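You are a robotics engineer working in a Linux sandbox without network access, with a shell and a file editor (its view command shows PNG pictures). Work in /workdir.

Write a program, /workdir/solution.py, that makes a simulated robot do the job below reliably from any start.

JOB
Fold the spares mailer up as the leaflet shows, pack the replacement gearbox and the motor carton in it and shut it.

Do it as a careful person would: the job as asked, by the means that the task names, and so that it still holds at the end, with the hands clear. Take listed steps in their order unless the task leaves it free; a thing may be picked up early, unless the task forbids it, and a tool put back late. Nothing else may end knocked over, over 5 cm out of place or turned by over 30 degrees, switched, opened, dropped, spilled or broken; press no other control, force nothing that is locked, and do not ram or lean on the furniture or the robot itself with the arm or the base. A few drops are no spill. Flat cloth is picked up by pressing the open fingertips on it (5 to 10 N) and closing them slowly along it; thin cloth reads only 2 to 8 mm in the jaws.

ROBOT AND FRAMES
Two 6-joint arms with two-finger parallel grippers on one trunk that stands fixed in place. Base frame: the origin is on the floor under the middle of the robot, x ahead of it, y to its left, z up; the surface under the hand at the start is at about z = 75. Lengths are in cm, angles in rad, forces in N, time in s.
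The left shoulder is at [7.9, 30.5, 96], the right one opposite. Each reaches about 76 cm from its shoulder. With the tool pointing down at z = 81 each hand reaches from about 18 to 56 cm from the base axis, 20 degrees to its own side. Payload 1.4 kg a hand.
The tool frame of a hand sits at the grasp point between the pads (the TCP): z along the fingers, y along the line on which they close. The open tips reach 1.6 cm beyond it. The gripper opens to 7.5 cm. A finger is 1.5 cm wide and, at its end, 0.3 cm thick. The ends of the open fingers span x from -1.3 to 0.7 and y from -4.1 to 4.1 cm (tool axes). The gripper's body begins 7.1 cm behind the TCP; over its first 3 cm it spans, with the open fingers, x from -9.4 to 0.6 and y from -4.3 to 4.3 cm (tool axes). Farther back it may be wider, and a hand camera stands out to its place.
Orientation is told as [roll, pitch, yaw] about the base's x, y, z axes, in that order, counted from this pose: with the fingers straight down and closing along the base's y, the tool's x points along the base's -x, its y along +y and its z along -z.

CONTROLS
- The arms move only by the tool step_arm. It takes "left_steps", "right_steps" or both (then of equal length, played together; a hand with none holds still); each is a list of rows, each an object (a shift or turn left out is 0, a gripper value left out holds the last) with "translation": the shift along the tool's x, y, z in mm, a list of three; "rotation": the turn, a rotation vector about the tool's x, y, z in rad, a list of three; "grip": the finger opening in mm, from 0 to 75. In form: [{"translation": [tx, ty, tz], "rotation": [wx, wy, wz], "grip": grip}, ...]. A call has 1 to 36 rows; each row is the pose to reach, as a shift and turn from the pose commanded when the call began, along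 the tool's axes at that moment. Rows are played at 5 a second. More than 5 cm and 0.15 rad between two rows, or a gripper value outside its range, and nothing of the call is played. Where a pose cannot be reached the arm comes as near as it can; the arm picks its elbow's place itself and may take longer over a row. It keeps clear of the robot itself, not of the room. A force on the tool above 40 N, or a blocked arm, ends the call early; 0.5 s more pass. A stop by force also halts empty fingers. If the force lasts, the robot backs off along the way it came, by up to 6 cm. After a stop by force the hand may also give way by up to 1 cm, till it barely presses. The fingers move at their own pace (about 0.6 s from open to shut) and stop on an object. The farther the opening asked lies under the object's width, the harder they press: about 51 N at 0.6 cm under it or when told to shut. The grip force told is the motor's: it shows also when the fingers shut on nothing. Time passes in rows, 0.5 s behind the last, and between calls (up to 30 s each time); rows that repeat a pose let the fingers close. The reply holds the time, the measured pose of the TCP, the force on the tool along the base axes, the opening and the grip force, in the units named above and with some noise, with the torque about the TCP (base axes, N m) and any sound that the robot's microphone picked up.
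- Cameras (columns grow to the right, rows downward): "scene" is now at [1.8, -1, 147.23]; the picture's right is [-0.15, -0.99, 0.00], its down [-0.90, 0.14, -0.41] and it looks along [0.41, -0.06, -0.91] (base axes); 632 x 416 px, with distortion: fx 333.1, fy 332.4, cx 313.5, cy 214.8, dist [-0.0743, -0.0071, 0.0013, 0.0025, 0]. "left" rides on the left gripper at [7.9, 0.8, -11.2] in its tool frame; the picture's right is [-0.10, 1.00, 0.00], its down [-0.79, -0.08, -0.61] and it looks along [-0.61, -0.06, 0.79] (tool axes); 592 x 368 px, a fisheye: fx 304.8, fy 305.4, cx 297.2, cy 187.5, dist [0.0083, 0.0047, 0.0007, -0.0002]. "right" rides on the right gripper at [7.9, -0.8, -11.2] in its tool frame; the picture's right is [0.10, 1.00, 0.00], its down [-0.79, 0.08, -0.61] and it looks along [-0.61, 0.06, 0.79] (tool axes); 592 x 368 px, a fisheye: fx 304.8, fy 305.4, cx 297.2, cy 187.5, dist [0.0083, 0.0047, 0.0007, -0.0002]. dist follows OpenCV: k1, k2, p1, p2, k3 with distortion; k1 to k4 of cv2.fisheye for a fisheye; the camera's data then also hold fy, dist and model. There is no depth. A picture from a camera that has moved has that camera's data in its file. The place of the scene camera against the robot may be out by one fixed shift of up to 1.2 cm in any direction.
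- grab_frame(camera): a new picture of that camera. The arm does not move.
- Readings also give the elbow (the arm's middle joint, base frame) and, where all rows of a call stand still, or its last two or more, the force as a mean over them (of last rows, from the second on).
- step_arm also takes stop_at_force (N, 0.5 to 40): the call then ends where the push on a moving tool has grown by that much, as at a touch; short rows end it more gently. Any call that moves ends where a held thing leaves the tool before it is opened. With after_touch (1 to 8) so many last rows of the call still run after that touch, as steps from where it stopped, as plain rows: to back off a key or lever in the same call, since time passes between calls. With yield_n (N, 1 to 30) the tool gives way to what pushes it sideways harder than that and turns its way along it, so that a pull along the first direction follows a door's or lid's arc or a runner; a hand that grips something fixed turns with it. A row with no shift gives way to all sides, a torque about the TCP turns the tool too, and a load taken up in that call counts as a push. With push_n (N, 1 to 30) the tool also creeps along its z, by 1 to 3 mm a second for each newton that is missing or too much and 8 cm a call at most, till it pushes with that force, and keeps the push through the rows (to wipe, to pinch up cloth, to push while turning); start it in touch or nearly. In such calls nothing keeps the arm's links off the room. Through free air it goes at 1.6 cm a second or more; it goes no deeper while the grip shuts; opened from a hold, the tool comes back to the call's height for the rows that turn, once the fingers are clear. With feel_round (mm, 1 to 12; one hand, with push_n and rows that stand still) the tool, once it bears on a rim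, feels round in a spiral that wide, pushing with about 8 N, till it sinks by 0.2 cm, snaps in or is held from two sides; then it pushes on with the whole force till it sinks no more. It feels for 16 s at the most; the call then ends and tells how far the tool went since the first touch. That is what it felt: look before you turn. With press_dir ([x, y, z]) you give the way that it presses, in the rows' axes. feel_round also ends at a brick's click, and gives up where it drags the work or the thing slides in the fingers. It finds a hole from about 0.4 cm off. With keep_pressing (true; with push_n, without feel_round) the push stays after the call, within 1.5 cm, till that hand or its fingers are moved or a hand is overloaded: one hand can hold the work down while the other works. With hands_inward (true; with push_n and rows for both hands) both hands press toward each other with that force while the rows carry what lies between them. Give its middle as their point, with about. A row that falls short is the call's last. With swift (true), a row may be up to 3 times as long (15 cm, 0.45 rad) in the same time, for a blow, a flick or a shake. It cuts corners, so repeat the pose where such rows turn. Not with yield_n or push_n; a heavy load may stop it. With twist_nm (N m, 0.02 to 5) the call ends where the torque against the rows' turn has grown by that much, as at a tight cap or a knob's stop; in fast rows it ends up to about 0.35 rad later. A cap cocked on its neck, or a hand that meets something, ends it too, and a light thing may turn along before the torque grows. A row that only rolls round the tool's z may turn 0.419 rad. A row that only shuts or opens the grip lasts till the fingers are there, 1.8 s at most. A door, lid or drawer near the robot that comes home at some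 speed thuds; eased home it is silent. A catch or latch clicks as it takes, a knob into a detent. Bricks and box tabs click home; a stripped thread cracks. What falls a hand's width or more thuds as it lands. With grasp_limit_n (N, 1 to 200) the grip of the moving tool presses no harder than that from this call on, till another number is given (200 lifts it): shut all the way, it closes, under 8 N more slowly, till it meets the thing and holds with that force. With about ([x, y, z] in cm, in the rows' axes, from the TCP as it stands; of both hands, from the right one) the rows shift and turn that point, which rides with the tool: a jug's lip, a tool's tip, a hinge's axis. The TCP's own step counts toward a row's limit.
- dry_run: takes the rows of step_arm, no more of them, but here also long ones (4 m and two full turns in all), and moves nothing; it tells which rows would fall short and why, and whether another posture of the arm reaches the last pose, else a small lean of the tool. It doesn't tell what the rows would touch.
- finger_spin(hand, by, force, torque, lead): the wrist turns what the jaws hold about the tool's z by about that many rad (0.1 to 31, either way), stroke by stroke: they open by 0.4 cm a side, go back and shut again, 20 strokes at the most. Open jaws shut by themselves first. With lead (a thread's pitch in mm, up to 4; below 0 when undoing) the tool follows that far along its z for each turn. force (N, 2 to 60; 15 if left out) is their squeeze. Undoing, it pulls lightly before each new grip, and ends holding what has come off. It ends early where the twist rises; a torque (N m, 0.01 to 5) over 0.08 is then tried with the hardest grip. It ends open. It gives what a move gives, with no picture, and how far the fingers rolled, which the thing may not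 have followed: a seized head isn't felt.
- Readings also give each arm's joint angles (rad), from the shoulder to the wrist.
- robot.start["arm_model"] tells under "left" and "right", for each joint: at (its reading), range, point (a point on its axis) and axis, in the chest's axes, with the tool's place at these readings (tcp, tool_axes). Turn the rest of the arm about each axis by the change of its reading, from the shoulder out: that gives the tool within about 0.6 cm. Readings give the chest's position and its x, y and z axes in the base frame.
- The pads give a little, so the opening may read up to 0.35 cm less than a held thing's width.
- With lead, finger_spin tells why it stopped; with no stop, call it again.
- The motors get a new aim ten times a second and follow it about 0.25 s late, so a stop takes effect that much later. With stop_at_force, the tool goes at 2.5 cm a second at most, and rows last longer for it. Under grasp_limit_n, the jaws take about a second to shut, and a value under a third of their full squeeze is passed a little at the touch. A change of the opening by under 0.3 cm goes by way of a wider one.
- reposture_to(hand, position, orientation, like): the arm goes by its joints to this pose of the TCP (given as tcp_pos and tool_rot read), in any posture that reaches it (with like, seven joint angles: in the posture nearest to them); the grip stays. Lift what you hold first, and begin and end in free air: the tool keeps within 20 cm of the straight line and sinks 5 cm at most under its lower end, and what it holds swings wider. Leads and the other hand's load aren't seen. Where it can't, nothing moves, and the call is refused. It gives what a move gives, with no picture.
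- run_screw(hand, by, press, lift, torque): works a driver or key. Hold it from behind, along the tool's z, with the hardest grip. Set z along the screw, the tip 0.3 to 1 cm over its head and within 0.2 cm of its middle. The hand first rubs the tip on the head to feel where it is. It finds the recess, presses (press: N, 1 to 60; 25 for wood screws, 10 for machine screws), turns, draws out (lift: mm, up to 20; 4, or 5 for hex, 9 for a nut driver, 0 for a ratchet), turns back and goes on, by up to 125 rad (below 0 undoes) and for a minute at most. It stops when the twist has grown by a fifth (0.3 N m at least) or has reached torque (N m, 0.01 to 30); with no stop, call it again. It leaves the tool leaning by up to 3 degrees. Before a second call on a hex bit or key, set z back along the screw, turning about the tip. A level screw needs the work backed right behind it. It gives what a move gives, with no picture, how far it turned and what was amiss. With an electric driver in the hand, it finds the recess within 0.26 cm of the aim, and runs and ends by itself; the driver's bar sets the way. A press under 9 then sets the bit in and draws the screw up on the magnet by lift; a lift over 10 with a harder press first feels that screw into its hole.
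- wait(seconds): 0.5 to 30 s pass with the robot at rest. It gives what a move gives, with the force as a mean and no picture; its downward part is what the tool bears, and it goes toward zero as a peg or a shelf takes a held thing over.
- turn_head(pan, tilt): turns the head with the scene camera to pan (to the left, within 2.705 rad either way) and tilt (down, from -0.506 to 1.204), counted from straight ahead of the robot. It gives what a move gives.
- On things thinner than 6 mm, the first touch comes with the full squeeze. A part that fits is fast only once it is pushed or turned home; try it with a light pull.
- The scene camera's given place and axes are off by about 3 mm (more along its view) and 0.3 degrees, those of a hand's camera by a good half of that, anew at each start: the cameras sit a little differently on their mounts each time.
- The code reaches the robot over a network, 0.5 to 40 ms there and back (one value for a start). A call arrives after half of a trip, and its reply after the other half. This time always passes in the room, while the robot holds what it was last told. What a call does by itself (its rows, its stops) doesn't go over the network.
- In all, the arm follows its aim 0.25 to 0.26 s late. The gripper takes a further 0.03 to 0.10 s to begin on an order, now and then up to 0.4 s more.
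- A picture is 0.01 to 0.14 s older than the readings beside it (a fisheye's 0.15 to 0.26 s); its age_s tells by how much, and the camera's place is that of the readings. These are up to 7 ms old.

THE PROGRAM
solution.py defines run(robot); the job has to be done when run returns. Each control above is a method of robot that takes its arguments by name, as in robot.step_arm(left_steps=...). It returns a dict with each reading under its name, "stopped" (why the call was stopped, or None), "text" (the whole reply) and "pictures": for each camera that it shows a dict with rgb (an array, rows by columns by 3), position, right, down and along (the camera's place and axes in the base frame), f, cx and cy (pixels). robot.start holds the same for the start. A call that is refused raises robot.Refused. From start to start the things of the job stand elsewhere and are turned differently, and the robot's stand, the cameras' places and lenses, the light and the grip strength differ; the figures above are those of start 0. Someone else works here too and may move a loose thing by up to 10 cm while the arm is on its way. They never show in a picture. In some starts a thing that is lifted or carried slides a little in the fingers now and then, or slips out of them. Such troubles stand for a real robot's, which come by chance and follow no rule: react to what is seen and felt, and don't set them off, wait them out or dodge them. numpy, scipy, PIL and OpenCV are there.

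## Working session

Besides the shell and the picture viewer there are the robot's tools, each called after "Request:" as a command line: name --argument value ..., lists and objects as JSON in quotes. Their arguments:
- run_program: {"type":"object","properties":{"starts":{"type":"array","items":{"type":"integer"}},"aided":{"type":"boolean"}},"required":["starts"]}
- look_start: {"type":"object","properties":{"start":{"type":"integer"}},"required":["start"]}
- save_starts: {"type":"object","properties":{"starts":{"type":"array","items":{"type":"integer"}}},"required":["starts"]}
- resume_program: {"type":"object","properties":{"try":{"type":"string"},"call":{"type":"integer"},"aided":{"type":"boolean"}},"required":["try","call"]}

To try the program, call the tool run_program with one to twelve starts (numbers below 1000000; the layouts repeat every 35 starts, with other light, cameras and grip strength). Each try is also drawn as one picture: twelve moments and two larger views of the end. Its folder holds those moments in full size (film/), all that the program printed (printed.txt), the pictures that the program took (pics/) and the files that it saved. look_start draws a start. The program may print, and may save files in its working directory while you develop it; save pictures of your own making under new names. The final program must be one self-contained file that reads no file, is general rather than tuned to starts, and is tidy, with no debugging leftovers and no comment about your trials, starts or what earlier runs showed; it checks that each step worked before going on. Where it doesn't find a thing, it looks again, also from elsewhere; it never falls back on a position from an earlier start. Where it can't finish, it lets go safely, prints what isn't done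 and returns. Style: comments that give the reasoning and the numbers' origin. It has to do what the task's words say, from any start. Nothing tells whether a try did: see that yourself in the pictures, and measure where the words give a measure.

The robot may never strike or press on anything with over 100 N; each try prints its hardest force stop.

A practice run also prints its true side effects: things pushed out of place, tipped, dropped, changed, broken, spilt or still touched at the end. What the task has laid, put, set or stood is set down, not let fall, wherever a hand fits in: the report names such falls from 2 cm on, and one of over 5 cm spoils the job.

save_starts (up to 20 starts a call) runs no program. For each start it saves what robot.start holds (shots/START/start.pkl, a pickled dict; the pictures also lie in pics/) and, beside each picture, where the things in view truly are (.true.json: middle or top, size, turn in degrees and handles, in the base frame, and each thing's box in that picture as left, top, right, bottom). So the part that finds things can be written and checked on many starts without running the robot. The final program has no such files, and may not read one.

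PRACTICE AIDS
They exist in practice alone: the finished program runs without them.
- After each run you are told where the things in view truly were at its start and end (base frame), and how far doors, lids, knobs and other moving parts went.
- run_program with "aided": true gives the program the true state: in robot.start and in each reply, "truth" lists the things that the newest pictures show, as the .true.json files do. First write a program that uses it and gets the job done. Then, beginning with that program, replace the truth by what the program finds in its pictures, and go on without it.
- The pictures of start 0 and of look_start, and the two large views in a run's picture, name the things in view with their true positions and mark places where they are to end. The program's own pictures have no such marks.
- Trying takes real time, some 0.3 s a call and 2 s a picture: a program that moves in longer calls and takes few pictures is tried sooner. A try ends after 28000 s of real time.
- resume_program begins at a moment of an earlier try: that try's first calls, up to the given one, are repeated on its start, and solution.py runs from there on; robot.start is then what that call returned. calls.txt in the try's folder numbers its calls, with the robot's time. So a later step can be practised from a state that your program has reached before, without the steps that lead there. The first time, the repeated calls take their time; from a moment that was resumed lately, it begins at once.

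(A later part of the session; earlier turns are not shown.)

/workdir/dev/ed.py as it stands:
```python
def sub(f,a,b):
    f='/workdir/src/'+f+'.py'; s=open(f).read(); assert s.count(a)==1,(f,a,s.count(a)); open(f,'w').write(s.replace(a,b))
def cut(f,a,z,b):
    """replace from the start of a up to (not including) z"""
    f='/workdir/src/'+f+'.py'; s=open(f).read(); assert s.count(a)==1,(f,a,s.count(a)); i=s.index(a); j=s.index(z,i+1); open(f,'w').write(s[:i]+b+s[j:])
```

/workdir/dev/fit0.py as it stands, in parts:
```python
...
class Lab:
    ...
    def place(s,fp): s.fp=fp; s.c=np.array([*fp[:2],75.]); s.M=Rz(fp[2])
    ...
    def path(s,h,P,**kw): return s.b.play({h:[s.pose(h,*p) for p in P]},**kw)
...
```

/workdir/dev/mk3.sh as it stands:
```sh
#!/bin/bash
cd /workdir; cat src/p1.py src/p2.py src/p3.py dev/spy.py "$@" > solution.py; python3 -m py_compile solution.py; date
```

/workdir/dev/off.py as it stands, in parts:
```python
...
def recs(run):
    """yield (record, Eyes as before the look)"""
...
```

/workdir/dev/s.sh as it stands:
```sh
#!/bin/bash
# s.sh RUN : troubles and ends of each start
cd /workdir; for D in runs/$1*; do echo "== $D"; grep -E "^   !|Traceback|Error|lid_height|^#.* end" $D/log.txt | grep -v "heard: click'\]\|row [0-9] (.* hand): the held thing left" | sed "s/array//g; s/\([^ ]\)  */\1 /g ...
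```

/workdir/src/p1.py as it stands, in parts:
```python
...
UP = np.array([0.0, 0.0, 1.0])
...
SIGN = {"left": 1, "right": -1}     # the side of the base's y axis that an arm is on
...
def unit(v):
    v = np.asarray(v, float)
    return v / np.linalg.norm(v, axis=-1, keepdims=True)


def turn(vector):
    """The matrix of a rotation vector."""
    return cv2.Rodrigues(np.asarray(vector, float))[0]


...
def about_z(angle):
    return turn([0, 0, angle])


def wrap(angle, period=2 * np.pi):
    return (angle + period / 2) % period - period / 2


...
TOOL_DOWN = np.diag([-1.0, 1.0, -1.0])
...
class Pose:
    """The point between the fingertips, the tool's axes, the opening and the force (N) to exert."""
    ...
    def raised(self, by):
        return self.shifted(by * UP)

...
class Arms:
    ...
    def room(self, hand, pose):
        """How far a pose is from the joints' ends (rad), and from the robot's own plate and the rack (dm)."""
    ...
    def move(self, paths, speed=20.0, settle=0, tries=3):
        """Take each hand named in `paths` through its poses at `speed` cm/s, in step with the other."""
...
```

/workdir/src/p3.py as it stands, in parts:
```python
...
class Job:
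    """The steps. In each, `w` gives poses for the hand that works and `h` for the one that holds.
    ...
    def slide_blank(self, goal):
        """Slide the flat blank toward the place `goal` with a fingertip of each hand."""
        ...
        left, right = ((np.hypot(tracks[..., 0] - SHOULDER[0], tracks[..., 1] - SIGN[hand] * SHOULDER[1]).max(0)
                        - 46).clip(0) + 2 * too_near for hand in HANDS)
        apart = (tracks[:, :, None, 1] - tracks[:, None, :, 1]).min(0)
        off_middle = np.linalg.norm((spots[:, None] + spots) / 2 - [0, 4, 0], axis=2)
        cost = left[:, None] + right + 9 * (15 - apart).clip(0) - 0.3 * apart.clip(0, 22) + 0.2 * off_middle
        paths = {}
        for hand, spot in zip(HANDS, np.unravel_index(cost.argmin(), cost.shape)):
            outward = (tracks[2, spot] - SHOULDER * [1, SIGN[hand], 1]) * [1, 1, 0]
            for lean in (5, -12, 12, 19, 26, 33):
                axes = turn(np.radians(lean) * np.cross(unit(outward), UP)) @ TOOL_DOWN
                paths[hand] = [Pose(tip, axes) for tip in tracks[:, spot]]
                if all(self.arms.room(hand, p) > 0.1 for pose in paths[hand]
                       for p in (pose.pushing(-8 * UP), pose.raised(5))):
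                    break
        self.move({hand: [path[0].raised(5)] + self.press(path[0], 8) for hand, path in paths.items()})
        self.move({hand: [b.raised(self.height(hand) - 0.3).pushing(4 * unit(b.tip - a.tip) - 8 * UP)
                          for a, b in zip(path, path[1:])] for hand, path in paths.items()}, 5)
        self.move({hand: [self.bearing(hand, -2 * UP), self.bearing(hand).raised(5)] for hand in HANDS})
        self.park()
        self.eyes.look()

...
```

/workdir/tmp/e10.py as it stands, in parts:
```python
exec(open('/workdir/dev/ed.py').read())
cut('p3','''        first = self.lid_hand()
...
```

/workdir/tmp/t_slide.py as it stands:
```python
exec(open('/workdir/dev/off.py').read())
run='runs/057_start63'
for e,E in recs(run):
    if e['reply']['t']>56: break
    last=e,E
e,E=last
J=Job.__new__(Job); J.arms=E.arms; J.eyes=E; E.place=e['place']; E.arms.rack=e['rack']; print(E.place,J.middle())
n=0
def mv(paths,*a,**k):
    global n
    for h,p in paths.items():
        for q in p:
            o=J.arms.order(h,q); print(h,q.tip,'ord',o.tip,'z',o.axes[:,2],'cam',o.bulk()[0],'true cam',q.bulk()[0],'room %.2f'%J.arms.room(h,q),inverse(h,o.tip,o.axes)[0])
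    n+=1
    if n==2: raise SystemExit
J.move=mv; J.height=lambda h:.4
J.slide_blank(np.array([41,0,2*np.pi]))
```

```bash
cd /workdir && cat > tmp/e11.py <<'EOF'
exec(open('/workdir/dev/ed.py').read())
cut('p3','''            for lean in (5, -12, 12, 19, 26, 33):''','''        self.move({hand: [path[0].raised(5)]''','''            # The first of these that has room to spare; near the robot, the camera may have to turn aside.
            leans = [turn(np.radians(lean) * np.cross(unit(outward), UP)) @ about_z(-SIGN[hand] * aside) @ TOOL_DOWN
                     for aside in (0, 1) for lean in (5, -12, 12, 19, 26, 33)]
            rooms = [min(0.1, *(self.arms.room(hand, pose) for tip in tracks[:, spot]
                                for pose in (Pose(tip, axes, 0, -8 * UP), Pose(tip + 5 * UP, axes)))) for axes in leans]
            paths[hand] = [Pose(tip, leans[np.argmax(rooms)]) for tip in tracks[:, spot]]
''')
EOF
python3 tmp/e11.py; python3 tmp/t_slide.py | grep -v ^left | cut -c1-200
cat > tmp/t_slide2.py <<'EOF'
exec(open('/workdir/dev/off.py').read())
for run in sorted(glob.glob('runs/05[4-7]_*')):
    e,E=next(recs(run))
    J=Job.__new__(Job); J.arms=E.arms; J.eyes=E; E.place=e['place']; E.arms.rack=e['rack']; o=[]
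    def mv(paths,*a,**k):
        for h,p in paths.items(): o.append(f"{h[0]} {min(J.arms.room(h,q) for q in p):.2f}"+('*' if abs(p[0].axes[1,0])>.5 else ''))
        if len(o)==4: raise StopIteration
    J.move=mv; J.height=lambda h:.4; t=time.time()
    try: J.slide_blank(np.array([39,0,E.place[2]-wrap(E.place[2],np.pi)]))
    except StopIteration:
        if '*' in ''.join(o) or min(float(x[2:7].strip('*')) for x in o)<.09: print(run[5:],E.place,o,round(time.time()-t,2))
EOF
python3 tmp/t_slide2.py
```

```text
[30.94 -5.29  5.17] [41.81  0.28 -1.57]
right [ 27.35 -11.54  80.3 ] ord [ 26.94 -11.95  80.75] z [ 0.07  0.08 -0.99] cam [ 21.09 -19.9   93.07] true cam [ 21.81 -19.32  92.87] room 0.49 [ 0.74  0.27  2.18  0.58  1.56 -0.22]
right [ 27.35 -11.54  76.9 ] ord [ 26.96 -11.9   77.35] z [ 0.07  0.08 -0.99] cam [ 21.11 -19.85  89.67] true cam [ 21.81 -19.32  89.47] room 0.28 [ 0.74  0.36  2.23  0.44  1.56 -0.22]
right [ 27.35 -11.54  76.5 ] ord [ 26.96 -11.9   76.95] z [ 0.07  0.08 -0.99] cam [ 21.11 -19.84  89.28] true cam [ 21.81 -19.32  89.07] room 0.28 [ 0.74  0.37  2.23  0.43  1.56 -0.22]
right [ 27.35 -11.54  75.3 ] ord [ 26.96 -11.88  75.75] z [ 0.07  0.08 -0.99] cam [ 21.12 -19.83  88.08] true cam [ 21.81 -19.32  87.87] room 0.28 [ 0.74  0.41  2.25  0.38  1.56 -0.22]
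right [ 27.35 -11.54  75.3 ] ord [ 26.6  -12.13  75.3 ] z [ 0.06  0.07 -1.  ] cam [ 20.91 -19.99  87.75] true cam [ 21.81 -19.32  87.87] room 0.26 [ 0.74  0.42  2.25  0.37  1.56 -0.22]
right [ 27.35 -11.54  75.3 ] ord [ 26.22 -12.4   74.86] z [ 0.05  0.06 -1.  ] cam [ 20.7  -20.16  87.44] true cam [ 21.81 -19.32  87.87] room 0.24 [ 0.74  0.43  2.26  0.37  1.56 -0.21]
right [ 31.87 -11.    75.4 ] ord [ 33.77 -10.73  75.27] z [ 0.16  0.1  -0.98] cam [ 26.93 -18.98  86.86] true cam [ 26.33 -18.78  87.97] room 0.86 [ 0.65  0.53  2.07  0.36  1.59 -0.31]
right [36.53 -9.84 75.4 ] ord [38.42 -9.51 75.07] z [ 0.15  0.11 -0.98] cam [ 31.63 -17.86  86.61] true cam [ 31.   -17.61  87.97] room 1.09 [ 0.6   0.66  1.85  0.45  1.57 -0.36]
right [41.15 -8.03 75.4 ] ord [42.89 -7.65 74.77] z [ 0.15  0.12 -0.98] cam [ 36.2  -16.1   86.31] true cam [ 35.61 -15.8   87.97] room 0.97 [ 0.58  0.81  1.57  0.57  1.55 -0.39]
right [45.52 -5.62 75.4 ] ord [47.03 -5.19 74.37] z [ 0.14  0.12 -0.98] cam [ 40.48 -13.7   85.94] true cam [ 39.99 -13.39  87.97] room 0.61 [ 0.57  1.    1.22  0.74  1.54 -0.39]
054_start23 [ 25.94 -14.45   4.31] ['l 0.36*', 'r 0.74', 'l 0.38*', 'r 0.49'] 0.22
054_start32 [45.89 11.54  4.12] ['l 0.78', 'r 0.18', 'l 0.68', 'r 0.00'] 0.29
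055_start23 [ 25.93 -14.46   4.31] ['l 0.36*', 'r 0.74', 'l 0.38*', 'r 0.49'] 0.27
055_start36 [47.2   7.7   4.66] ['l 0.71', 'r 0.34*', 'l 0.60', 'r 0.31*'] 0.23
055_start40 [48.39  1.22  5.36] ['l 0.25', 'r 0.58', 'l 0.08', 'r 0.68'] 0.28
056_start39 [48.26 16.89  4.55] ['l 0.76', 'r 0.08', 'l 0.62', 'r 0.01'] 0.25
056_start49 [46.97  9.94  0.96] ['l 0.82', 'r 0.27', 'l 0.56', 'r 0.07'] 0.29
057_start62 [ 30.63 -18.44   3.24] ['l 0.39*', 'r 0.58', 'l 0.66*', 'r 0.81'] 0.23
057_start63 [30.95 -5.3   5.17] ['l 0.62', 'r 0.31*', 'l 0.37', 'r 0.68*'] 0.28
057_start66 [46.65 18.85  3.94] ['l 0.76', 'r 0.12*', 'l 0.70', 'r 0.20*'] 0.24
```

```bash
cd /workdir && cat > tmp/e12.py <<'EOF'
exec(open('/workdir/dev/ed.py').read())
sub('p3','for aside in (0, 1) for lean in','for aside in (0, 0.9 * (tracks[0, spot, 0] < 33)) for lean in')
EOF
python3 tmp/e12.py; python3 tmp/t_slide2.py; dev/s.sh 055 250 | grep "out of reach"; grep -B2 -A3 "out of reach" runs/055_start18/log.txt runs/055_start43/log.txt -h | sed 's/  */ /g' | cut -c1-170
```

```text
054_start23 [ 25.94 -14.45   4.31] ['l 0.29*', 'r 0.74', 'l 0.37*', 'r 0.49'] 0.23
054_start32 [45.89 11.54  4.12] ['l 0.78', 'r 0.18', 'l 0.68', 'r 0.00'] 0.25
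055_start23 [ 25.93 -14.46   4.31] ['l 0.29*', 'r 0.74', 'l 0.37*', 'r 0.49'] 0.25
055_start36 [47.2   7.7   4.66] ['l 0.71', 'r 0.36', 'l 0.60', 'r 0.01'] 0.25
055_start40 [48.39  1.22  5.36] ['l 0.25', 'r 0.58', 'l 0.08', 'r 0.68'] 0.23
056_start39 [48.26 16.89  4.55] ['l 0.76', 'r 0.08', 'l 0.62', 'r 0.01'] 0.24
056_start49 [46.97  9.94  0.96] ['l 0.82', 'r 0.27', 'l 0.56', 'r 0.07'] 0.28
057_start62 [ 30.63 -18.44   3.24] ['l 0.32*', 'r 0.58', 'l 0.59*', 'r 0.81'] 0.29
057_start63 [30.95 -5.3   5.17] ['l 0.62', 'r 0.25*', 'l 0.37', 'r 0.67*'] 0.22
057_start66 [46.65 18.85  3.94] ['l 0.76', 'r 0.19', 'l 0.70', 'r 0.01'] 0.31
   ! 119.0 call 88 ["left hand out of reach, approached as far as the arm can: row 15 (row 15: the arm would meet the robot's body; short by 0.6 cm and 0.035 rad)"]
   ! 527.6 call 317 ["left hand out of reach, approached as far as the arm can: row 1 (row 1: the arm can't take that pose from this posture; short by 0.0 cm and 0.052 rad)"]
114 front_wall+6: L[12. 2.4 0.7]F[-2 0 -7]w0.00 | M[33.6, -0.7, 77.1] 6.0 t10 LID=10
116 front_wall+7: R[9.1 2.5 1.3]F[1 0 0]w0.00 | 
 ! 119.0 call 88 ["left hand out of reach, approached as far as the arm can: row 15 (row 15: the arm would meet the robot's body; short by 0.6 cm and 0.035 rad)"]
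123 _play+27: L[2.2 2.5 0.3]F[ 0 2 -15]w0.00 R[9.8 2.4 0.5]F[-1 1 2]w0.00 | M[33.8, -0.9, 75.2] 6.0 t1 F=13
123 front_wall+8: L[2.2 2.5 0.3]F[ 0 2 -15]w0.00 | 
124 crank+19: R[9.6 2.4 0.9]F[-4 0 3]w0.00 | F=17
--
514 fold_tuck+19: L[ 2.5 -9.5 14.6]F[-1 -9 -4]w0.22 R[4.2 3.3 3.6]F[ 0 6 -10]w0.27 | M[44.4, -1.3, 75.2] -96.0 t0 F=82 LID=-7 T=100
526 fold_tuck+23: L[ 2.9 -8.3 16.9]F[2 2 1]w0.22 R[4.3 3.3 3.6]F[ -1 2 -10]w0.27 | M[44.2, -1.2, 75.1] -94.0 t0 B=78 LID=4 T=46
 ! 527.6 call 317 ["left hand out of reach, approached as far as the arm can: row 1 (row 1: the arm can't take that pose from this posture; short by 0.0 cm and 0.052 rad)
531 _play+27: L[ 3.5 -8.1 16.4]F[0 0 0]w4.02 R[4.3 3.2 3.6]F[ -1 3 -10]w0.27 | LID=0 T=48
531 fold_tuck+24: L[ 3.5 -8.1 16.4]F[0 0 0]w4.02 | 
536 fold_tuck+25: L[26. 3.9 13.9]F[0 0 0]w0.00 | 
```

```bash
cd /workdir && dev/mk3.sh
```

```text
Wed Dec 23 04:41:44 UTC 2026
```

Request:
run_program --starts '[106,110,113,114,128,132,133,137,143,161,173,182]'

```text
start 106: the program ran to its end; ended at 632 s after 347 calls; force stops 0; side effects: none; picture: runs/058_start106/film.png
truly, at the start (base frame, cm): spares mailer middle [46.6, 8.8, 75.1], turned -93.0 degrees; replacement gearbox middle [57.3, 32.6, 76.0], turned 154.0 degrees; spares mailer inside top [47.0, 8.7, 75.3], turned -93.0 degrees; motor carton middle [53.3, -35.0, 76.0], turned 53.0 degrees; spares mailer right front ear middle [38.6, -1.3, 75.1], turned to -0.0 degrees (shut 90.0, open 0.0); spares mailer right inner wall middle [45.6, -9.5, 75.1], turned to -0.0 degrees (shut 90.0, open 0.0); spares mailer right wall top middle [45.8, -6.3, 75.1], turned to -0.0 degrees (shut 90.0, open 0.0); spares mailer right outer wall middle [45.9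, -3.0, 75.1], turned to -0.0 degrees (shut 90.0, open 0.0); spares mailer front wall middle [39.0, 9.2, 75.1], turned to 0.0 degrees (shut 90.0, open 0.0); spares mailer right back ear middle [53.5, -2.1, 75.1], turned to 0.0 degrees (shut 90.0, open 0.0); spares mailer left inner wall middle [47.6, 27.0, 75.1], turned to -0.0 degrees (shut 90.0, open 0.0); spares mailer left front ear middle [39.8, 19.7, 75.1], turned to -0.0 degrees (shut 90.0, open 0.0); spares mailer back wall middle [54.2, 8.3, 75.1], turned to -0.0 degrees (shut 90.0, open 0.0); packing box middle [3.0, 73.0, 79.0], turned 3.0 degrees; spares mailer right lid wing middle [61.0, -1.9, 75.1], turned to 0.0 degrees (shut 90.0, open 0.0); spares mailer left wall top middle [47.4, 23.8, 75.1], turned to -0.0 degrees (shut 90.0, open 0.0)
truly, at the end (base frame, cm): spares mailer middle [41.5, 3.0, 75.1], turned -177.0 degrees; replacement gearbox middle [42.0, -0.2, 76.3], turned 2.0 degrees; spares mailer inside top [41.5, 2.6, 75.3], turned -177.0 degrees; spares mailer right front ear middle [32.8, 5.1, 77.9], turned to 89.4 degrees (shut 90.0, open 0.0); spares mailer front wall middle [41.2, 7.6, 78.1], turned to 91.3 degrees (shut 90.0, open 0.0); spares mailer right wall top middle [33.0, 2.6, 81.1], turned to 78.2 degrees (shut 90.0, open 0.0); spares mailer tuck flap middle [41.3, 7.3, 78.0], turned to 85.8 degrees (shut 90.0, open 0.0); spares mailer right inner wall middle [33.3, 2.6, 78.3], turned to 101.0 degrees (shut 90.0, open 0.0); spares mailer right outer wall middle [32.6, 2.5, 78.1], turned to 89.6 degrees (shut 90.0, open 0.0); spares mailer right lid wing middle [34.0, 2.2, 78.7], turned to 95.1 degrees (shut 90.0, open 0.0); spares mailer lid middle [41.5, 2.8, 80.8], turned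 to 93.6 degrees (shut 90.0, open 0.0); spares mailer right back ear middle [33.1, -0.1, 78.0], turned to 89.4 degrees (shut 90.0, open 0.0); spares mailer back wall middle [41.7, -1.7, 78.1], turned to 89.3 degrees (shut 90.0, open 0.0)
truly, parts that move: spares mailer right front ear turns from 90 (shut) to 0 (open) degrees: -0 at the start, -23.8 to 141.3 on the way, 89.4 at the end; spares mailer right inner wall turns from 90 (shut) to 0 (open) degrees: -0 at the start, -0 to 110 on the way, 101 at the end; spares mailer right wall top turns from 90 (shut) to 0 (open) degrees: -0 at the start, -0 to 94.6 on the way, 78.2 at the end; spares mailer right outer wall turns from 90 (shut) to 0 (open) degrees: -0 at the start, -1.1 to 90.5 on the way, 89.6 at the end; spares mailer front wall turns from 90 (shut) to 0 (open) degrees: 0 at the start, 0 to 146.8 on the way, 91.3 at the end; spares mailer right back ear turns from 90 (shut) to 0 (open) degrees: 0 at the start, -13.7 to 153.6 on the way, 89.4 at the end; spares mailer left inner wall turns from 90 (shut) to 0 (open) degrees: -0 at the start, -0 to 112.1 on the way, 101.1 at the end; spares mailer left front ear turns from 90 (shut) to 0 (open) degrees: -0 at the start, -23.8 to 143.9 on the way, 89.3 at the end
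The mailer is folded, packed and shut.

start 110: the program ran to its end; ended at 636 s after 349 calls; force stops 0; side effects: none; picture: runs/058_start110/film.png
truly, at the start (base frame, cm): spares mailer middle [47.5, 0.9, 75.1], turned -53.0 degrees; replacement gearbox middle [46.3, 30.6, 76.0], turned 145.0 degrees; spares mailer inside top [47.8, 1.1, 75.3], turned -53.0 degrees; motor carton middle [49.5, -35.0, 76.0], turned -99.0 degrees; spares mailer front wall middle [41.5, -3.7, 75.1], turned to 0.0 degrees (shut 90.0, open 0.0); spares mailer left front ear middle [35.3, 4.8, 75.1], turned to -0.0 degrees (shut 90.0, open 0.0); spares mailer right front ear middle [47.9, -12.0, 75.1], turned to -0.0 degrees (shut 90.0, open 0.0); spares mailer left outer wall middle [40.4, 10.3, 75.1], turned to -0.0 degrees (shut 90.0, open 0.0); spares mailer right outer wall middle [54.6, -8.5, 75.1], turned to -0.0 degrees (shut 90.0, open 0.0); spares mailer left wall top middle [38.4, 12.9, 75.1], turned to -0.0 degrees (shut 90.0, open 0.0); spares mailer right wall top middle [56.6, -11.2, 75.1], turned to -0.0 degrees (shut 90.0, open 0.0); spares mailer left inner wall middle [36.5, 15.5, 75.1], turned to -0.0 degrees (shut 90.0, open 0.0); spares mailer right inner wall middle [58.5, -13.7, 75.1], turned to -0.0 degrees (shut 90.0, open 0.0); spares mailer back wall middle [53.6, 5.5, 75.1], turned to -0.0 degrees (shut 90.0, open 0.0); packing box middle [3.0, 68.0, 79.0], turned 3.0 degrees; spares mailer left back ear middle [47.1, 13.7, 75.1], turned to 0.0 degrees (shut 90.0, open 0.0)
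truly, at the end (base frame, cm): spares mailer middle [41.4, 2.1, 75.1], turned 179.0 degrees; replacement gearbox middle [41.8, -1.0, 76.3], turned 0.0 degrees; spares mailer inside top [41.4, 1.7, 75.3], turned 179.0 degrees; spares mailer right wall top middle [32.9, 2.3, 81.1], turned to 78.9 degrees (shut 90.0, open 0.0); spares mailer front wall middle [41.5, 6.7, 78.1], turned to 91.3 degrees (shut 90.0, open 0.0); spares mailer tuck flap middle [41.5, 6.4, 78.0], turned to 85.7 degrees (shut 90.0, open 0.0); spares mailer right inner wall middle [33.3, 2.3, 78.3], turned to 100.3 degrees (shut 90.0, open 0.0); spares mailer right outer wall middle [32.6, 2.3, 78.1], turned to 89.6 degrees (shut 90.0, open 0.0); spares mailer right lid wing middle [33.7, 1.9, 78.7], turned to 90.0 degrees (shut 90.0, open 0.0); spares mailer lid middle [41.4, 1.9, 80.8], turned to 93.6 degrees (shut 90.0, open 0.0); spares mailer back wall middle [41.3, -2.6, 78.1], turned to 89.3 degrees (shut 90.0, open 0.0); spares mailer right back ear middle [32.8, -0.4, 78.0], turned to 89.4 degrees (shut 90.0, open 0.0)
truly, parts that move: spares mailer front wall turns from 90 (shut) to 0 (open) degrees: 0 at the start, 0 to 146.8 on the way, 91.3 at the end; spares mailer left front ear turns from 90 (shut) to 0 (open) degrees: -0 at the start, -23.8 to 150.4 on the way, 89.4 at the end; spares mailer right front ear turns from 90 (shut) to 0 (open) degrees: -0 at the start, -23.8 to 157.6 on the way, 89.3 at the end; spares mailer left outer wall turns from 90 (shut) to 0 (open) degrees: -0 at the start, -1 to 90.5 on the way, 89.6 at the end; spares mailer right outer wall turns from 90 (shut) to 0 (open) degrees: -0 at the start, -0 to 90.5 on the way, 89.6 at the end; spares mailer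 left wall top turns from 90 (shut) to 0 (open) degrees: -0 at the start, -0 to 89.1 on the way, 79.1 at the end; spares mailer right wall top turns from 90 (shut) to 0 (open) degrees: -0 at the start, -0 to 86.7 on the way, 78.9 at the end; spares mailer left inner wall turns from 90 (shut) to 0 (open) degrees: -0 at the start, -0 to 110 on the way, 100 at the end
The mailer is folded, packed and shut.

start 113: the program ran to its end; ended at 627 s after 352 calls; force stops 0; side effects: none; picture: runs/058_start113/film.png
truly, at the start (base frame, cm): spares mailer middle [44.3, -7.6, 75.1], turned 18.0 degrees; replacement gearbox middle [36.2, 24.4, 76.0], turned -156.0 degrees; spares mailer inside top [44.2, -7.2, 75.3], turned 18.0 degrees; motor carton middle [26.4, -35.1, 76.0], turned -43.0 degrees; spares mailer left lid wing middle [30.3, 3.5, 75.1], turned to 0.0 degrees (shut 90.0, open 0.0); spares mailer left back ear middle [32.0, -3.9, 75.1], turned to 0.0 degrees (shut 90.0, open 0.0); spares mailer lid middle [39.6, 6.7, 75.1], turned to -0.0 degrees (shut 90.0, open 0.0); spares mailer left wall top middle [30.0, -12.4, 75.1], turned to -0.0 degrees (shut 90.0, open 0.0); spares mailer left inner wall middle [27.0, -13.4, 75.1], turned to -0.0 degrees (shut 90.0, open 0.0); spares mailer tuck flap middle [37.4, 13.4, 75.1], turned to -0.0 degrees (shut 90.0, open 0.0); spares mailer left outer wall middle [33.2, -11.3, 75.1], turned to -0.0 degrees (shut 90.0, open 0.0); spares mailer left front ear middle [36.7, -18.0, 75.1], turned to -0.0 degrees (shut 90.0, open 0.0); spares mailer back wall middle [41.9, -0.4, 75.1], turned to -0.0 degrees (shut 90.0, open 0.0); spares mailer front wall middle [46.7, -14.8, 75.1], turned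 to 0.0 degrees (shut 90.0, open 0.0); spares mailer right lid wing middle [48.9, 9.7, 75.1], turned to 0.0 degrees (shut 90.0, open 0.0); spares mailer right back ear middle [52.0, 2.8, 75.1], turned to 0.0 degrees (shut 90.0, open 0.0)
truly, at the end (base frame, cm): spares mailer middle [41.9, 1.2, 75.1], turned -175.0 degrees; replacement gearbox middle [42.8, -1.9, 76.3], turned 5.0 degrees; spares mailer inside top [41.9, 0.8, 75.3], turned -175.0 degrees; spares mailer front wall middle [41.5, 5.7, 78.1], turned to 91.3 degrees (shut 90.0, open 0.0); spares mailer tuck flap middle [41.5, 5.4, 78.0], turned to 85.8 degrees (shut 90.0, open 0.0); spares mailer right wall top middle [33.4, 0.3, 81.1], turned to 79.1 degrees (shut 90.0, open 0.0); spares mailer right back ear middle [33.7, -2.3, 78.0], turned to 89.4 degrees (shut 90.0, open 0.0); spares mailer lid middle [41.9, 0.9, 80.8], turned to 93.6 degrees (shut 90.0, open 0.0); spares mailer right inner wall middle [33.8, 0.4, 78.3], turned to 100.1 degrees (shut 90.0, open 0.0); spares mailer right outer wall middle [33.1, 0.3, 78.1], turned to 89.6 degrees (shut 90.0, open 0.0); spares mailer right lid wing middle [34.6, 0.1, 78.7], turned to 99.8 degrees (shut 90.0, open 0.0); spares mailer back wall middle [42.3, -3.5, 78.1], turned to 89.3 degrees (shut 90.0, open 0.0)
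truly, parts that move: spares mailer left lid wing turns from 90 (shut) to 0 (open) degrees: 0 at the start, 0 to 155.7 on the way, 92.5 at the end; spares mailer left back ear turns from 90 (shut) to 0 (open) degrees: 0 at the start, -13.4 to 139.1 on the way, 89.4 at the end; spares mailer lid turns from 90 (shut) to 0 (open) degrees: -0 at the start, -8.3 to 103.2 on the way, 93.6 at the end; spares mailer left wall top turns from 90 (shut) to 0 (open) degrees: -0 at the start, -0 to 95.4 on the way, 79 at the end; spares mailer left inner wall turns from 90 (shut) to 0 (open) degrees: -0 at the start, -0 to 110.9 on the way, 100.2 at the end; spares mailer tuck flap turns from 90 (shut) to 0 (open) degrees: -0 at the start, -1.2 to 116.1 on the way, 85.8 at the end; spares mailer left outer wall turns from 90 (shut) to 0 (open) degrees: -0 at the start, -0 to 90.5 on the way, 89.6 at the end; spares mailer left front ear turns from 90 (shut) to 0 (open) degrees: -0 at the start, -17.8 to 154.8 on the way, 89.3 at the end
The mailer is folded, packed and shut.

start 114: the program ran to its end; ended at 662 s after 370 calls; force stops 0; side effects: none; picture: runs/058_start114/film.png
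truly, at the start (base frame, cm): spares mailer middle [42.8, -5.8, 75.1], turned -8.0 degrees; replacement gearbox middle [40.0, 34.4, 76.0], turned -135.0 degrees; spares mailer inside top [42.9, -5.4, 75.3], turned -8.0 degrees; motor carton middle [39.2, -35.6, 76.0], turned 145.0 degrees; spares mailer left back ear middle [33.5, 3.1, 75.1], turned to 0.0 degrees (shut 90.0, open 0.0); spares mailer left lid wing middle [35.2, 10.5, 75.1], turned to 0.0 degrees (shut 90.0, open 0.0); spares mailer left front ear middle [31.3, -11.7, 75.1], turned to -0.0 degrees (shut 90.0, open 0.0); spares mailer left inner wall middle [24.7, -3.2, 75.1], turned to -0.0 degrees (shut 90.0, open 0.0); spares mailer left wall top middle [27.9, -3.6, 75.1], turned to -0.0 degrees (shut 90.0, open 0.0); spares mailer left outer wall middle [31.1, -4.1, 75.1], turned to -0.0 degrees (shut 90.0, open 0.0); spares mailer front wall middle [41.7, -13.3, 75.1], turned to 0.0 degrees (shut 90.0, open 0.0); spares mailer lid middle [44.9, 9.1, 75.1], turned to -0.0 degrees (shut 90.0, open 0.0); spares mailer back wall middle [43.9, 1.7, 75.1], turned to -0.0 degrees (shut 90.0, open 0.0); spares mailer tuck flap middle [46.0, 16.1, 75.1], turned to -0.0 degrees (shut 90.0, open 0.0); spares mailer right front ear middle [52.1, -14.7, 75.1], turned to -0.0 degrees (shut 90.0, open 0.0); spares mailer right outer wall middle [54.5, -7.5, 75.1], turned to -0.0 degrees (shut 90.0, open 0.0)
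truly, at the end (base frame, cm): spares mailer middle [41.0, 1.0, 75.1], turned 178.0 degrees; replacement gearbox middle [41.1, -2.1, 76.3], turned -3.0 degrees; spares mailer inside top [41.0, 0.6, 75.3], turned 178.0 degrees; spares mailer right wall top middle [32.5, 1.3, 81.1], turned to 77.0 degrees (shut 90.0, open 0.0); spares mailer front wall middle [41.2, 5.5, 78.1], turned to 91.3 degrees (shut 90.0, open 0.0); spares mailer tuck flap middle [41.2, 5.2, 78.0], turned to 85.8 degrees (shut 90.0, open 0.0); spares mailer right back ear middle [32.4, -1.3, 78.0], turned to 89.4 degrees (shut 90.0, open 0.0); spares mailer back wall middle [40.8, -3.7, 78.1], turned to 89.3 degrees (shut 90.0, open 0.0); spares mailer right inner wall middle [32.9, 1.3, 78.3], turned to 102.1 degrees (shut 90.0, open 0.0); spares mailer right outer wall middle [32.2, 1.4, 78.1], turned to 89.7 degrees (shut 90.0, open 0.0); spares mailer right lid wing middle [33.5, 0.9, 78.7], turned to 95.9 degrees (shut 90.0, open 0.0); spares mailer lid middle [41.0, 0.7, 80.8], turned to 93.6 degrees (shut 90.0, open 0.0)
truly, parts that move: spares mailer left back ear turns from 90 (shut) to 0 (open) degrees: 0 at the start, -11.9 to 145.8 on the way, 89.4 at the end; spares mailer left lid wing turns from 90 (shut) to 0 (open) degrees: 0 at the start, 0 to 163.1 on the way, 96.6 at the end; spares mailer left front ear turns from 90 (shut) to 0 (open) degrees: -0 at the start, -16.5 to 148.1 on the way, 89.4 at the end; spares mailer left inner wall turns from 90 (shut) to 0 (open) degrees: -0 at the start, -0 to 110.7 on the way, 102.2 at the end; spares mailer left wall top turns from 90 (shut) to 0 (open) degrees: -0 at the start, -0 to 83.3 on the way, 76.9 at the end; spares mailer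 left outer wall turns from 90 (shut) to 0 (open) degrees: -0 at the start, -0 to 90.4 on the way, 89.7 at the end; spares mailer front wall turns from 90 (shut) to 0 (open) degrees: 0 at the start, 0 to 143.9 on the way, 91.3 at the end; spares mailer lid turns from 90 (shut) to 0 (open) degrees: -0 at the start, -7.2 to 104.1 on the way, 93.6 at the end
The mailer is folded, packed and shut.

start 128: the program ran to its end; ended at 775 s after 463 calls; force stops 0; side effects: none; picture: runs/058_start128/film.png
truly, at the start (base frame, cm): spares mailer middle [25.4, -14.8, 75.1], turned -113.0 degrees; replacement gearbox middle [22.0, 15.8, 76.0], turned 65.0 degrees; spares mailer inside top [25.8, -15.0, 75.3], turned -113.0 degrees; motor carton middle [30.3, -37.8, 76.0], turned -33.0 degrees; spares mailer left outer wall middle [30.1, -4.0, 75.1], turned to -0.0 degrees (shut 90.0, open 0.0); spares mailer left front ear middle [22.7, -2.2, 75.1], turned to -0.0 degrees (shut 90.0, open 0.0); spares mailer left wall top middle [31.4, -1.0, 75.1], turned to -0.0 degrees (shut 90.0, open 0.0); spares mailer front wall middle [18.5, -11.8, 75.1], turned to 0.0 degrees (shut 90.0, open 0.0); spares mailer left inner wall middle [32.6, 2.0, 75.1], turned to -0.0 degrees (shut 90.0, open 0.0); spares mailer left back ear middle [36.4, -8.1, 75.1], turned to 0.0 degrees (shut 90.0, open 0.0); spares mailer back wall middle [32.4, -17.8, 75.1], turned to -0.0 degrees (shut 90.0, open 0.0); spares mailer left lid wing middle [43.1, -11.7, 75.1], turned to 0.0 degrees (shut 90.0, open 0.0); spares mailer right front ear middle [14.5, -21.6, 75.1], turned to -0.0 degrees (shut 90.0, open 0.0); spares mailer right inner wall middle [18.2, -31.6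, 75.1], turned to -0.0 degrees (shut 90.0, open 0.0); spares mailer lid middle [39.3, -20.7, 75.1], turned to -0.0 degrees (shut 90.0, open 0.0); spares mailer right back ear middle [28.1, -27.4, 75.1], turned to 0.0 degrees (shut 90.0, open 0.0)
truly, at the end (base frame, cm): spares mailer middle [41.1, 0.6, 75.1], turned -178.0 degrees; replacement gearbox middle [41.8, -2.3, 76.3], turned -174.0 degrees; spares mailer inside top [41.1, 0.2, 75.3], turned -178.0 degrees; spares mailer right back ear middle [32.7, -2.4, 78.0], turned to 89.4 degrees (shut 90.0, open 0.0); spares mailer right wall top middle [32.6, 0.3, 81.1], turned to 78.8 degrees (shut 90.0, open 0.0); spares mailer back wall middle [41.3, -4.0, 78.1], turned to 89.3 degrees (shut 90.0, open 0.0); spares mailer front wall middle [40.9, 5.2, 78.1], turned to 91.3 degrees (shut 90.0, open 0.0); spares mailer tuck flap middle [40.9, 4.9, 78.0], turned to 85.8 degrees (shut 90.0, open 0.0); spares mailer right lid wing middle [33.7, 0.0, 78.7], turned to 98.7 degrees (shut 90.0, open 0.0); spares mailer right inner wall middle [33.0, 0.3, 78.3], turned to 100.4 degrees (shut 90.0, open 0.0); spares mailer right outer wall middle [32.2, 0.3, 78.1], turned to 89.6 degrees (shut 90.0, open 0.0); spares mailer lid middle [41.1, 0.4, 80.8], turned to 93.6 degrees (shut 90.0, open 0.0)
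truly, parts that move: spares mailer left outer wall turns from 90 (shut) to 0 (open) degrees: -0 at the start, -0 to 90.4 on the way, 89.6 at the end; spares mailer left front ear turns from 90 (shut) to 0 (open) degrees: -0 at the start, -22.1 to 146 on the way, 89.3 at the end; spares mailer left wall top turns from 90 (shut) to 0 (open) degrees: -0 at the start, -0 to 81.5 on the way, 78.7 at the end; spares mailer front wall turns from 90 (shut) to 0 (open) degrees: 0 at the start, 0 to 146.1 on the way, 91.3 at the end; spares mailer left inner wall turns from 90 (shut) to 0 (open) degrees: -0 at the start, -0 to 111.1 on the way, 100.4 at the end; spares mailer left back ear turns from 90 (shut) to 0 (open) degrees: 0 at the start, -14.2 to 127.2 on the way, 89.4 at the end; spares mailer back wall turns from 90 (shut) to 0 (open) degrees: -0 at the start, -0.1 to 143 on the way, 89.3 at the end; spares mailer left lid wing turns from 90 (shut) to 0 (open) degrees: 0 at the start, 0 to 154 on the way, 91.4 at the end
The mailer is folded, packed and shut.

start 132: the program ran to its end; ended at 650 s after 365 calls; force stops 0; side effects: none; picture: runs/058_start132/film.png
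truly, at the start (base frame, cm): spares mailer middle [30.5, -19.9, 75.1], turned -174.0 degrees; replacement gearbox middle [33.0, 9.0, 76.0], turned 102.0 degrees; spares mailer inside top [30.5, -20.3, 75.3], turned -174.0 degrees; motor carton middle [41.9, -48.2, 76.0], turned -166.0 degrees; spares mailer front wall middle [29.7, -12.4, 75.1], turned to 0.0 degrees (shut 90.0, open 0.0); spares mailer right front ear middle [19.3, -13.6, 75.1], turned to -0.0 degrees (shut 90.0, open 0.0); spares mailer left front ear middle [40.1, -11.4, 75.1], turned to -0.0 degrees (shut 90.0, open 0.0); spares mailer right lid wing middle [22.3, -35.9, 75.1], turned to 0.0 degrees (shut 90.0, open 0.0); spares mailer tuck flap middle [32.8, -41.9, 75.1], turned to -0.0 degrees (shut 90.0, open 0.0); spares mailer right outer wall middle [18.8, -21.2, 75.1], turned to -0.0 degrees (shut 90.0, open 0.0); spares mailer right wall top middle [15.5, -21.5, 75.1], turned to -0.0 degrees (shut 90.0, open 0.0); spares mailer left outer wall middle [42.2, -18.7, 75.1], turned to -0.0 degrees (shut 90.0, open 0.0); spares mailer lid middle [32.1, -34.9, 75.1], turned to -0.0 degrees (shut 90.0, open 0.0); spares mailer left wall top middle [45.5, -18.3, 75.1], turned to -0.0 degrees (shut 90.0, open 0.0); spares mailer back wall middle [31.3, -27.5, 75.1], turned to -0.0 degrees (shut 90.0, open 0.0); spares mailer right back ear middle [20.8, -28.4, 75.1], turned to 0.0 degrees (shut 90.0, open 0.0)
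truly, at the end (base frame, cm): spares mailer middle [41.3, 0.7, 75.1], turned -177.0 degrees; replacement gearbox middle [41.9, -2.2, 76.3], turned 4.0 degrees; spares mailer inside top [41.3, 0.3, 75.3], turned -177.0 degrees; spares mailer front wall middle [41.1, 5.3, 78.1], turned to 91.3 degrees (shut 90.0, open 0.0); clipboard middle [35.5, 66.0, 75.9], turned -84.0 degrees; spares mailer tuck flap middle [41.1, 5.0, 78.0], turned to 85.7 degrees (shut 90.0, open 0.0); spares mailer right back ear middle [33.0, -2.4, 78.0], turned to 89.4 degrees (shut 90.0, open 0.0); spares mailer right wall top middle [32.8, 0.2, 81.1], turned to 78.4 degrees (shut 90.0, open 0.0); spares mailer back wall middle [41.6, -4.0, 78.1], turned to 89.3 degrees (shut 90.0, open 0.0); spares mailer right lid wing middle [33.8, -0.1, 78.7], turned to 95.3 degrees (shut 90.0, open 0.0); spares mailer right inner wall middle [33.2, 0.3, 78.3], turned to 100.8 degrees (shut 90.0, open 0.0); spares mailer lid middle [41.3, 0.5, 80.8], turned to 93.6 degrees (shut 90.0, open 0.0); spares mailer right outer wall middle [32.5, 0.2, 78.1], turned to 89.6 degrees (shut 90.0, open 0.0)
truly, parts that move: spares mailer front wall turns from 90 (shut) to 0 (open) degrees: 0 at the start, 0 to 146.5 on the way, 91.3 at the end; spares mailer right front ear turns from 90 (shut) to 0 (open) degrees: -0 at the start, -23.2 to 156.9 on the way, 89.4 at the end; spares mailer left front ear turns from 90 (shut) to 0 (open) degrees: -0 at the start, -23.2 to 143.7 on the way, 89.3 at the end; spares mailer right lid wing turns from 90 (shut) to 0 (open) degrees: 0 at the start, 0 to 163.6 on the way, 95.3 at the end; spares mailer tuck flap turns from 90 (shut) to 0 (open) degrees: -0 at the start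, -1.9 to 116.4 on the way, 85.7 at the end; spares mailer right outer wall turns from 90 (shut) to 0 (open) degrees: -0 at the start, -0 to 90.5 on the way, 89.6 at the end; spares mailer right wall top turns from 90 (shut) to 0 (open) degrees: -0 at the start, -0 to 92.2 on the way, 78.4 at the end; spares mailer left outer wall turns from 90 (shut) to 0 (open) degrees: -0 at the start, -0 to 90.4 on the way, 89.6 at the end
The mailer is folded, packed and shut.

start 133: the program ran to its end; ended at 663 s after 363 calls; force stops 0; side effects: none; picture: runs/058_start133/film.png
truly, at the start (base frame, cm): spares mailer middle [30.6, -6.0, 75.1], turned -64.0 degrees; replacement gearbox middle [49.3, 17.7, 76.0], turned -33.0 degrees; spares mailer inside top [31.0, -5.8, 75.3], turned -64.0 degrees; motor carton middle [45.4, -34.4, 76.0], turned 125.0 degrees; spares mailer right front ear middle [28.6, -18.7, 75.1], turned to -0.0 degrees (shut 90.0, open 0.0); spares mailer right wall top middle [37.3, -19.5, 75.1], turned to -0.0 degrees (shut 90.0, open 0.0); spares mailer right inner wall middle [38.7, -22.3, 75.1], turned to -0.0 degrees (shut 90.0, open 0.0); spares mailer right outer wall middle [35.8, -16.5, 75.1], turned to -0.0 degrees (shut 90.0, open 0.0); spares mailer right back ear middle [41.9, -12.1, 75.1], turned to 0.0 degrees (shut 90.0, open 0.0); spares mailer front wall middle [23.8, -9.3, 75.1], turned to 0.0 degrees (shut 90.0, open 0.0); spares mailer back wall middle [37.4, -2.6, 75.1], turned to -0.0 degrees (shut 90.0, open 0.0); spares mailer right lid wing middle [48.4, -8.1, 75.1], turned to 0.0 degrees (shut 90.0, open 0.0); spares mailer lid middle [44.1, 0.7, 75.1], turned to -0.0 degrees (shut 90.0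, open 0.0); spares mailer left front ear middle [19.3, 0.1, 75.1], turned to -0.0 degrees (shut 90.0, open 0.0); clipboard middle [40.5, 71.0, 75.9], turned -84.0 degrees; spares mailer left outer wall middle [25.3, 4.6, 75.1], turned to -0.0 degrees (shut 90.0, open 0.0)
truly, at the end (base frame, cm): spares mailer middle [41.5, 0.8, 75.1], turned -179.0 degrees; replacement gearbox middle [41.8, -2.3, 76.3], turned -176.0 degrees; spares mailer inside top [41.5, 0.4, 75.3], turned -179.0 degrees; spares mailer right back ear middle [33.0, -1.9, 78.0], turned to 89.4 degrees (shut 90.0, open 0.0); spares mailer front wall middle [41.4, 5.4, 78.1], turned to 91.3 degrees (shut 90.0, open 0.0); spares mailer right wall top middle [33.0, 0.7, 81.1], turned to 79.3 degrees (shut 90.0, open 0.0); spares mailer tuck flap middle [41.4, 5.1, 78.0], turned to 85.7 degrees (shut 90.0, open 0.0); spares mailer back wall middle [41.5, -3.8, 78.1], turned to 89.3 degrees (shut 90.0, open 0.0); spares mailer right lid wing middle [33.9, 0.4, 78.7], turned to 93.8 degrees (shut 90.0, open 0.0); spares mailer right outer wall middle [32.6, 0.7, 78.1], turned to 89.6 degrees (shut 90.0, open 0.0); spares mailer lid middle [41.5, 0.6, 80.8], turned to 93.6 degrees (shut 90.0, open 0.0)
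truly, parts that move: spares mailer right front ear turns from 90 (shut) to 0 (open) degrees: -0 at the start, -16 to 154.8 on the way, 89.4 at the end; spares mailer right wall top turns from 90 (shut) to 0 (open) degrees: -0 at the start, -0 to 92.9 on the way, 79.3 at the end; spares mailer right inner wall turns from 90 (shut) to 0 (open) degrees: -0 at the start, -0 to 110.6 on the way, 99.9 at the end; spares mailer right outer wall turns from 90 (shut) to 0 (open) degrees: -0 at the start, -0 to 90.5 on the way, 89.6 at the end; spares mailer right back ear turns from 90 (shut) to 0 (open) degrees: 0 at the start, -17.2 to 137 on the way, 89.4 at the end; spares mailer front wall turns from 90 (shut) to 0 (open) degrees: 0 at the start, 0 to 143.7 on the way, 91.3 at the end; spares mailer back wall turns from 90 (shut) to 0 (open) degrees: -0 at the start, -0 to 143.9 on the way, 89.3 at the end; spares mailer right lid wing turns from 90 (shut) to 0 (open) degrees: 0 at the start, 0 to 161.5 on the way, 93.8 at the end
The mailer is folded, packed and shut.

start 137: the program ran to its end; ended at 640 s after 354 calls; force stops 0; side effects: none; picture: runs/058_start137/film.png
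truly, at the start (base frame, cm): spares mailer middle [45.7, 11.2, 75.1], turned -124.0 degrees; replacement gearbox middle [36.4, 30.0, 76.0], turned -160.0 degrees; spares mailer inside top [46.1, 11.0, 75.3], turned -124.0 degrees; motor carton middle [39.6, -17.4, 76.0], turned -36.0 degrees; spares mailer right inner wall middle [35.4, -3.9, 75.1], turned to -0.0 degrees (shut 90.0, open 0.0); spares mailer right wall top middle [37.2, -1.2, 75.1], turned to -0.0 degrees (shut 90.0, open 0.0); spares mailer right front ear middle [33.7, 6.7, 75.1], turned to -0.0 degrees (shut 90.0, open 0.0); spares mailer right outer wall middle [39.1, 1.5, 75.1], turned to -0.0 degrees (shut 90.0, open 0.0); spares mailer front wall middle [39.5, 15.5, 75.1], turned to 0.0 degrees (shut 90.0, open 0.0); spares mailer right back ear middle [46.0, -1.6, 75.1], turned to 0.0 degrees (shut 90.0, open 0.0); spares mailer left front ear middle [45.5, 24.1, 75.1], turned to -0.0 degrees (shut 90.0, open 0.0); spares mailer right lid wing middle [52.6, -5.3, 75.1], turned to 0.0 degrees (shut 90.0, open 0.0); spares mailer left outer wall middle [52.4, 21.0, 75.1], turned to -0.0 degrees (shut 90.0, open 0.0); spares mailer back wall middle [52.0, 7.0, 75.1], turned to -0.0 degrees (shut 90.0, open 0.0); spares mailer left wall top middle [54.2, 23.7, 75.1], turned to -0.0 degrees (shut 90.0, open 0.0); spares mailer left inner wall middle [56.0, 26.4, 75.1], turned to -0.0 degrees (shut 90.0, open 0.0)
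truly, at the end (base frame, cm): spares mailer middle [41.0, 1.1, 75.1], turned -178.0 degrees; replacement gearbox middle [41.5, -1.8, 76.3], turned 4.0 degrees; spares mailer inside top [41.0, 0.7, 75.3], turned -178.0 degrees; spares mailer front wall middle [40.8, 5.8, 78.1], turned to 89.1 degrees (shut 90.0, open 0.0); spares mailer tuck flap middle [40.8, 5.5, 78.0], turned to 87.9 degrees (shut 90.0, open 0.0); spares mailer right wall top middle [32.5, 0.7, 81.1], turned to 80.7 degrees (shut 90.0, open 0.0); spares mailer right back ear middle [32.6, -1.8, 77.9], turned to 89.4 degrees (shut 90.0, open 0.0); spares mailer back wall middle [41.2, -3.5, 78.1], turned to 91.3 degrees (shut 90.0, open 0.0); spares mailer right lid wing middle [33.5, 0.6, 78.7], turned to 96.1 degrees (shut 90.0, open 0.0); spares mailer lid middle [41.0, 1.1, 80.8], turned to 91.7 degrees (shut 90.0, open 0.0); spares mailer right inner wall middle [32.9, 0.8, 78.3], turned to 98.5 degrees (shut 90.0, open 0.0); spares mailer right outer wall middle [32.1, 0.7, 78.1], turned to 89.6 degrees (shut 90.0, open 0.0)
truly, parts that move: spares mailer right inner wall turns from 90 (shut) to 0 (open) degrees: -0 at the start, -0 to 109.5 on the way, 98.5 at the end; spares mailer right wall top turns from 90 (shut) to 0 (open) degrees: -0 at the start, -0 to 92.2 on the way, 80.7 at the end; spares mailer right front ear turns from 90 (shut) to 0 (open) degrees: -0 at the start, -18.9 to 153.7 on the way, 89.4 at the end; spares mailer right outer wall turns from 90 (shut) to 0 (open) degrees: -0 at the start, -0 to 90.5 on the way, 89.6 at the end; spares mailer front wall turns from 90 (shut) to 0 (open) degrees: 0 at the start, 0 to 144.9 on the way, 89.1 at the end; spares mailer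 right back ear turns from 90 (shut) to 0 (open) degrees: 0 at the start, -17.2 to 143.4 on the way, 89.4 at the end; spares mailer left front ear turns from 90 (shut) to 0 (open) degrees: -0 at the start, -18.9 to 147.4 on the way, 89.4 at the end; spares mailer right lid wing turns from 90 (shut) to 0 (open) degrees: 0 at the start, 0 to 164.9 on the way, 96.1 at the end
The mailer is folded, packed and shut.

start 143: the program ran to its end; ended at 646 s after 346 calls; force stops 0; side effects: none; picture: runs/058_start143/film.png
truly, at the start (base frame, cm): spares mailer middle [45.5, -6.8, 75.1], turned -86.0 degrees; replacement gearbox middle [62.4, 14.2, 76.0], turned -137.0 degrees; spares mailer inside top [45.9, -6.8, 75.3], turned -86.0 degrees; motor carton middle [56.8, -23.5, 76.0], turned -128.0 degrees; packing box middle [3.0, 63.0, 79.0], turned 3.0 degrees; packing box lid middle [2.5, 72.0, 89.0], turned to 105.0 degrees (shut 0.0, open 120.0); spares mailer right inner wall middle [46.9, -25.0, 75.1], turned to -0.0 degrees (shut 90.0, open 0.0); spares mailer right front ear middle [38.9, -17.8, 75.1], turned to -0.0 degrees (shut 90.0, open 0.0); spares mailer right wall top middle [46.6, -21.8, 75.1], turned to -0.0 degrees (shut 90.0, open 0.0); spares mailer left inner wall middle [44.1, 11.4, 75.1], turned to -0.0 degrees (shut 90.0, open 0.0); spares mailer right outer wall middle [46.4, -18.6, 75.1], turned to -0.0 degrees (shut 90.0, open 0.0); spares mailer left wall top middle [44.4, 8.3, 75.1], turned to -0.0 degrees (shut 90.0, open 0.0)
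truly, at the end (base frame, cm): spares mailer middle [41.2, 2.0, 75.1], turned -179.0 degrees; replacement gearbox middle [41.4, -1.1, 76.3], turned 1.0 degrees; spares mailer inside top [41.2, 1.6, 75.3], turned -179.0 degrees; spares mailer front wall middle [41.2, 6.6, 78.1], turned to 91.3 degrees (shut 90.0, open 0.0); spares mailer right wall top middle [32.7, 1.9, 81.1], turned to 79.0 degrees (shut 90.0, open 0.0); spares mailer right outer wall middle [32.4, 1.9, 78.1], turned to 89.6 degrees (shut 90.0, open 0.0); spares mailer right lid wing middle [33.7, 1.5, 78.7], turned to 93.3 degrees (shut 90.0, open 0.0); spares mailer right back ear middle [32.8, -0.8, 78.0], turned to 89.4 degrees (shut 90.0, open 0.0); spares mailer back wall middle [41.3, -2.7, 78.1], turned to 89.3 degrees (shut 90.0, open 0.0); spares mailer lid middle [41.2, 1.8, 80.8], turned to 93.6 degrees (shut 90.0, open 0.0); packing box middle [3.0, 63.0, 79.0], turned 3.0 degrees
truly, parts that move: packing box lid turns from 0 (shut) to 120 (open) degrees: 105 at the start, 105 to 105 on the way, 105 at the end; spares mailer right inner wall turns from 90 (shut) to 0 (open) degrees: -0 at the start, -0 to 109.9 on the way, 100.1 at the end; spares mailer right front ear turns from 90 (shut) to 0 (open) degrees: -0 at the start, -22.6 to 155.9 on the way, 89.4 at the end; spares mailer right wall top turns from 90 (shut) to 0 (open) degrees: -0 at the start, -0.1 to 92.8 on the way, 79 at the end; spares mailer left inner wall turns from 90 (shut) to 0 (open) degrees: -0 at the start, -0 to 110.8 on the way, 100.1 at the end; spares mailer right outer wall turns from 90 (shut) to 0 (open) degrees: -0 at the start, -0 to 90.5 on the way, 89.6 at the end; spares mailer left wall top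 turns from 90 (shut) to 0 (open) degrees: -0 at the start, -0 to 94 on the way, 79 at the end; spares mailer front wall turns from 90 (shut) to 0 (open) degrees: 0 at the start, 0 to 146.3 on the way, 91.3 at the end
The mailer is folded, packed and shut.

start 161: the program ran to its end; ended at 632 s after 347 calls; force stops 0; side effects: none; picture: runs/058_start161/film.png
truly, at the start (base frame, cm): spares mailer middle [42.3, -1.6, 75.1], turned 152.0 degrees; replacement gearbox middle [42.1, 39.3, 76.0], turned 67.0 degrees; spares mailer inside top [42.1, -1.9, 75.3], turned 152.0 degrees; motor carton middle [44.7, -31.2, 76.0], turned 62.0 degrees; spares mailer tuck flap middle [32.1, -21.2, 75.1], turned to -0.0 degrees (shut 90.0, open 0.0); clipboard middle [45.5, 81.0, 75.9], turned -84.0 degrees; spares mailer left lid wing middle [44.1, -19.4, 75.1], turned to 0.0 degrees (shut 90.0, open 0.0); spares mailer lid middle [35.4, -14.9, 75.1], turned to -0.0 degrees (shut 90.0, open 0.0); spares mailer right lid wing middle [26.7, -10.3, 75.1], turned to 0.0 degrees (shut 90.0, open 0.0)
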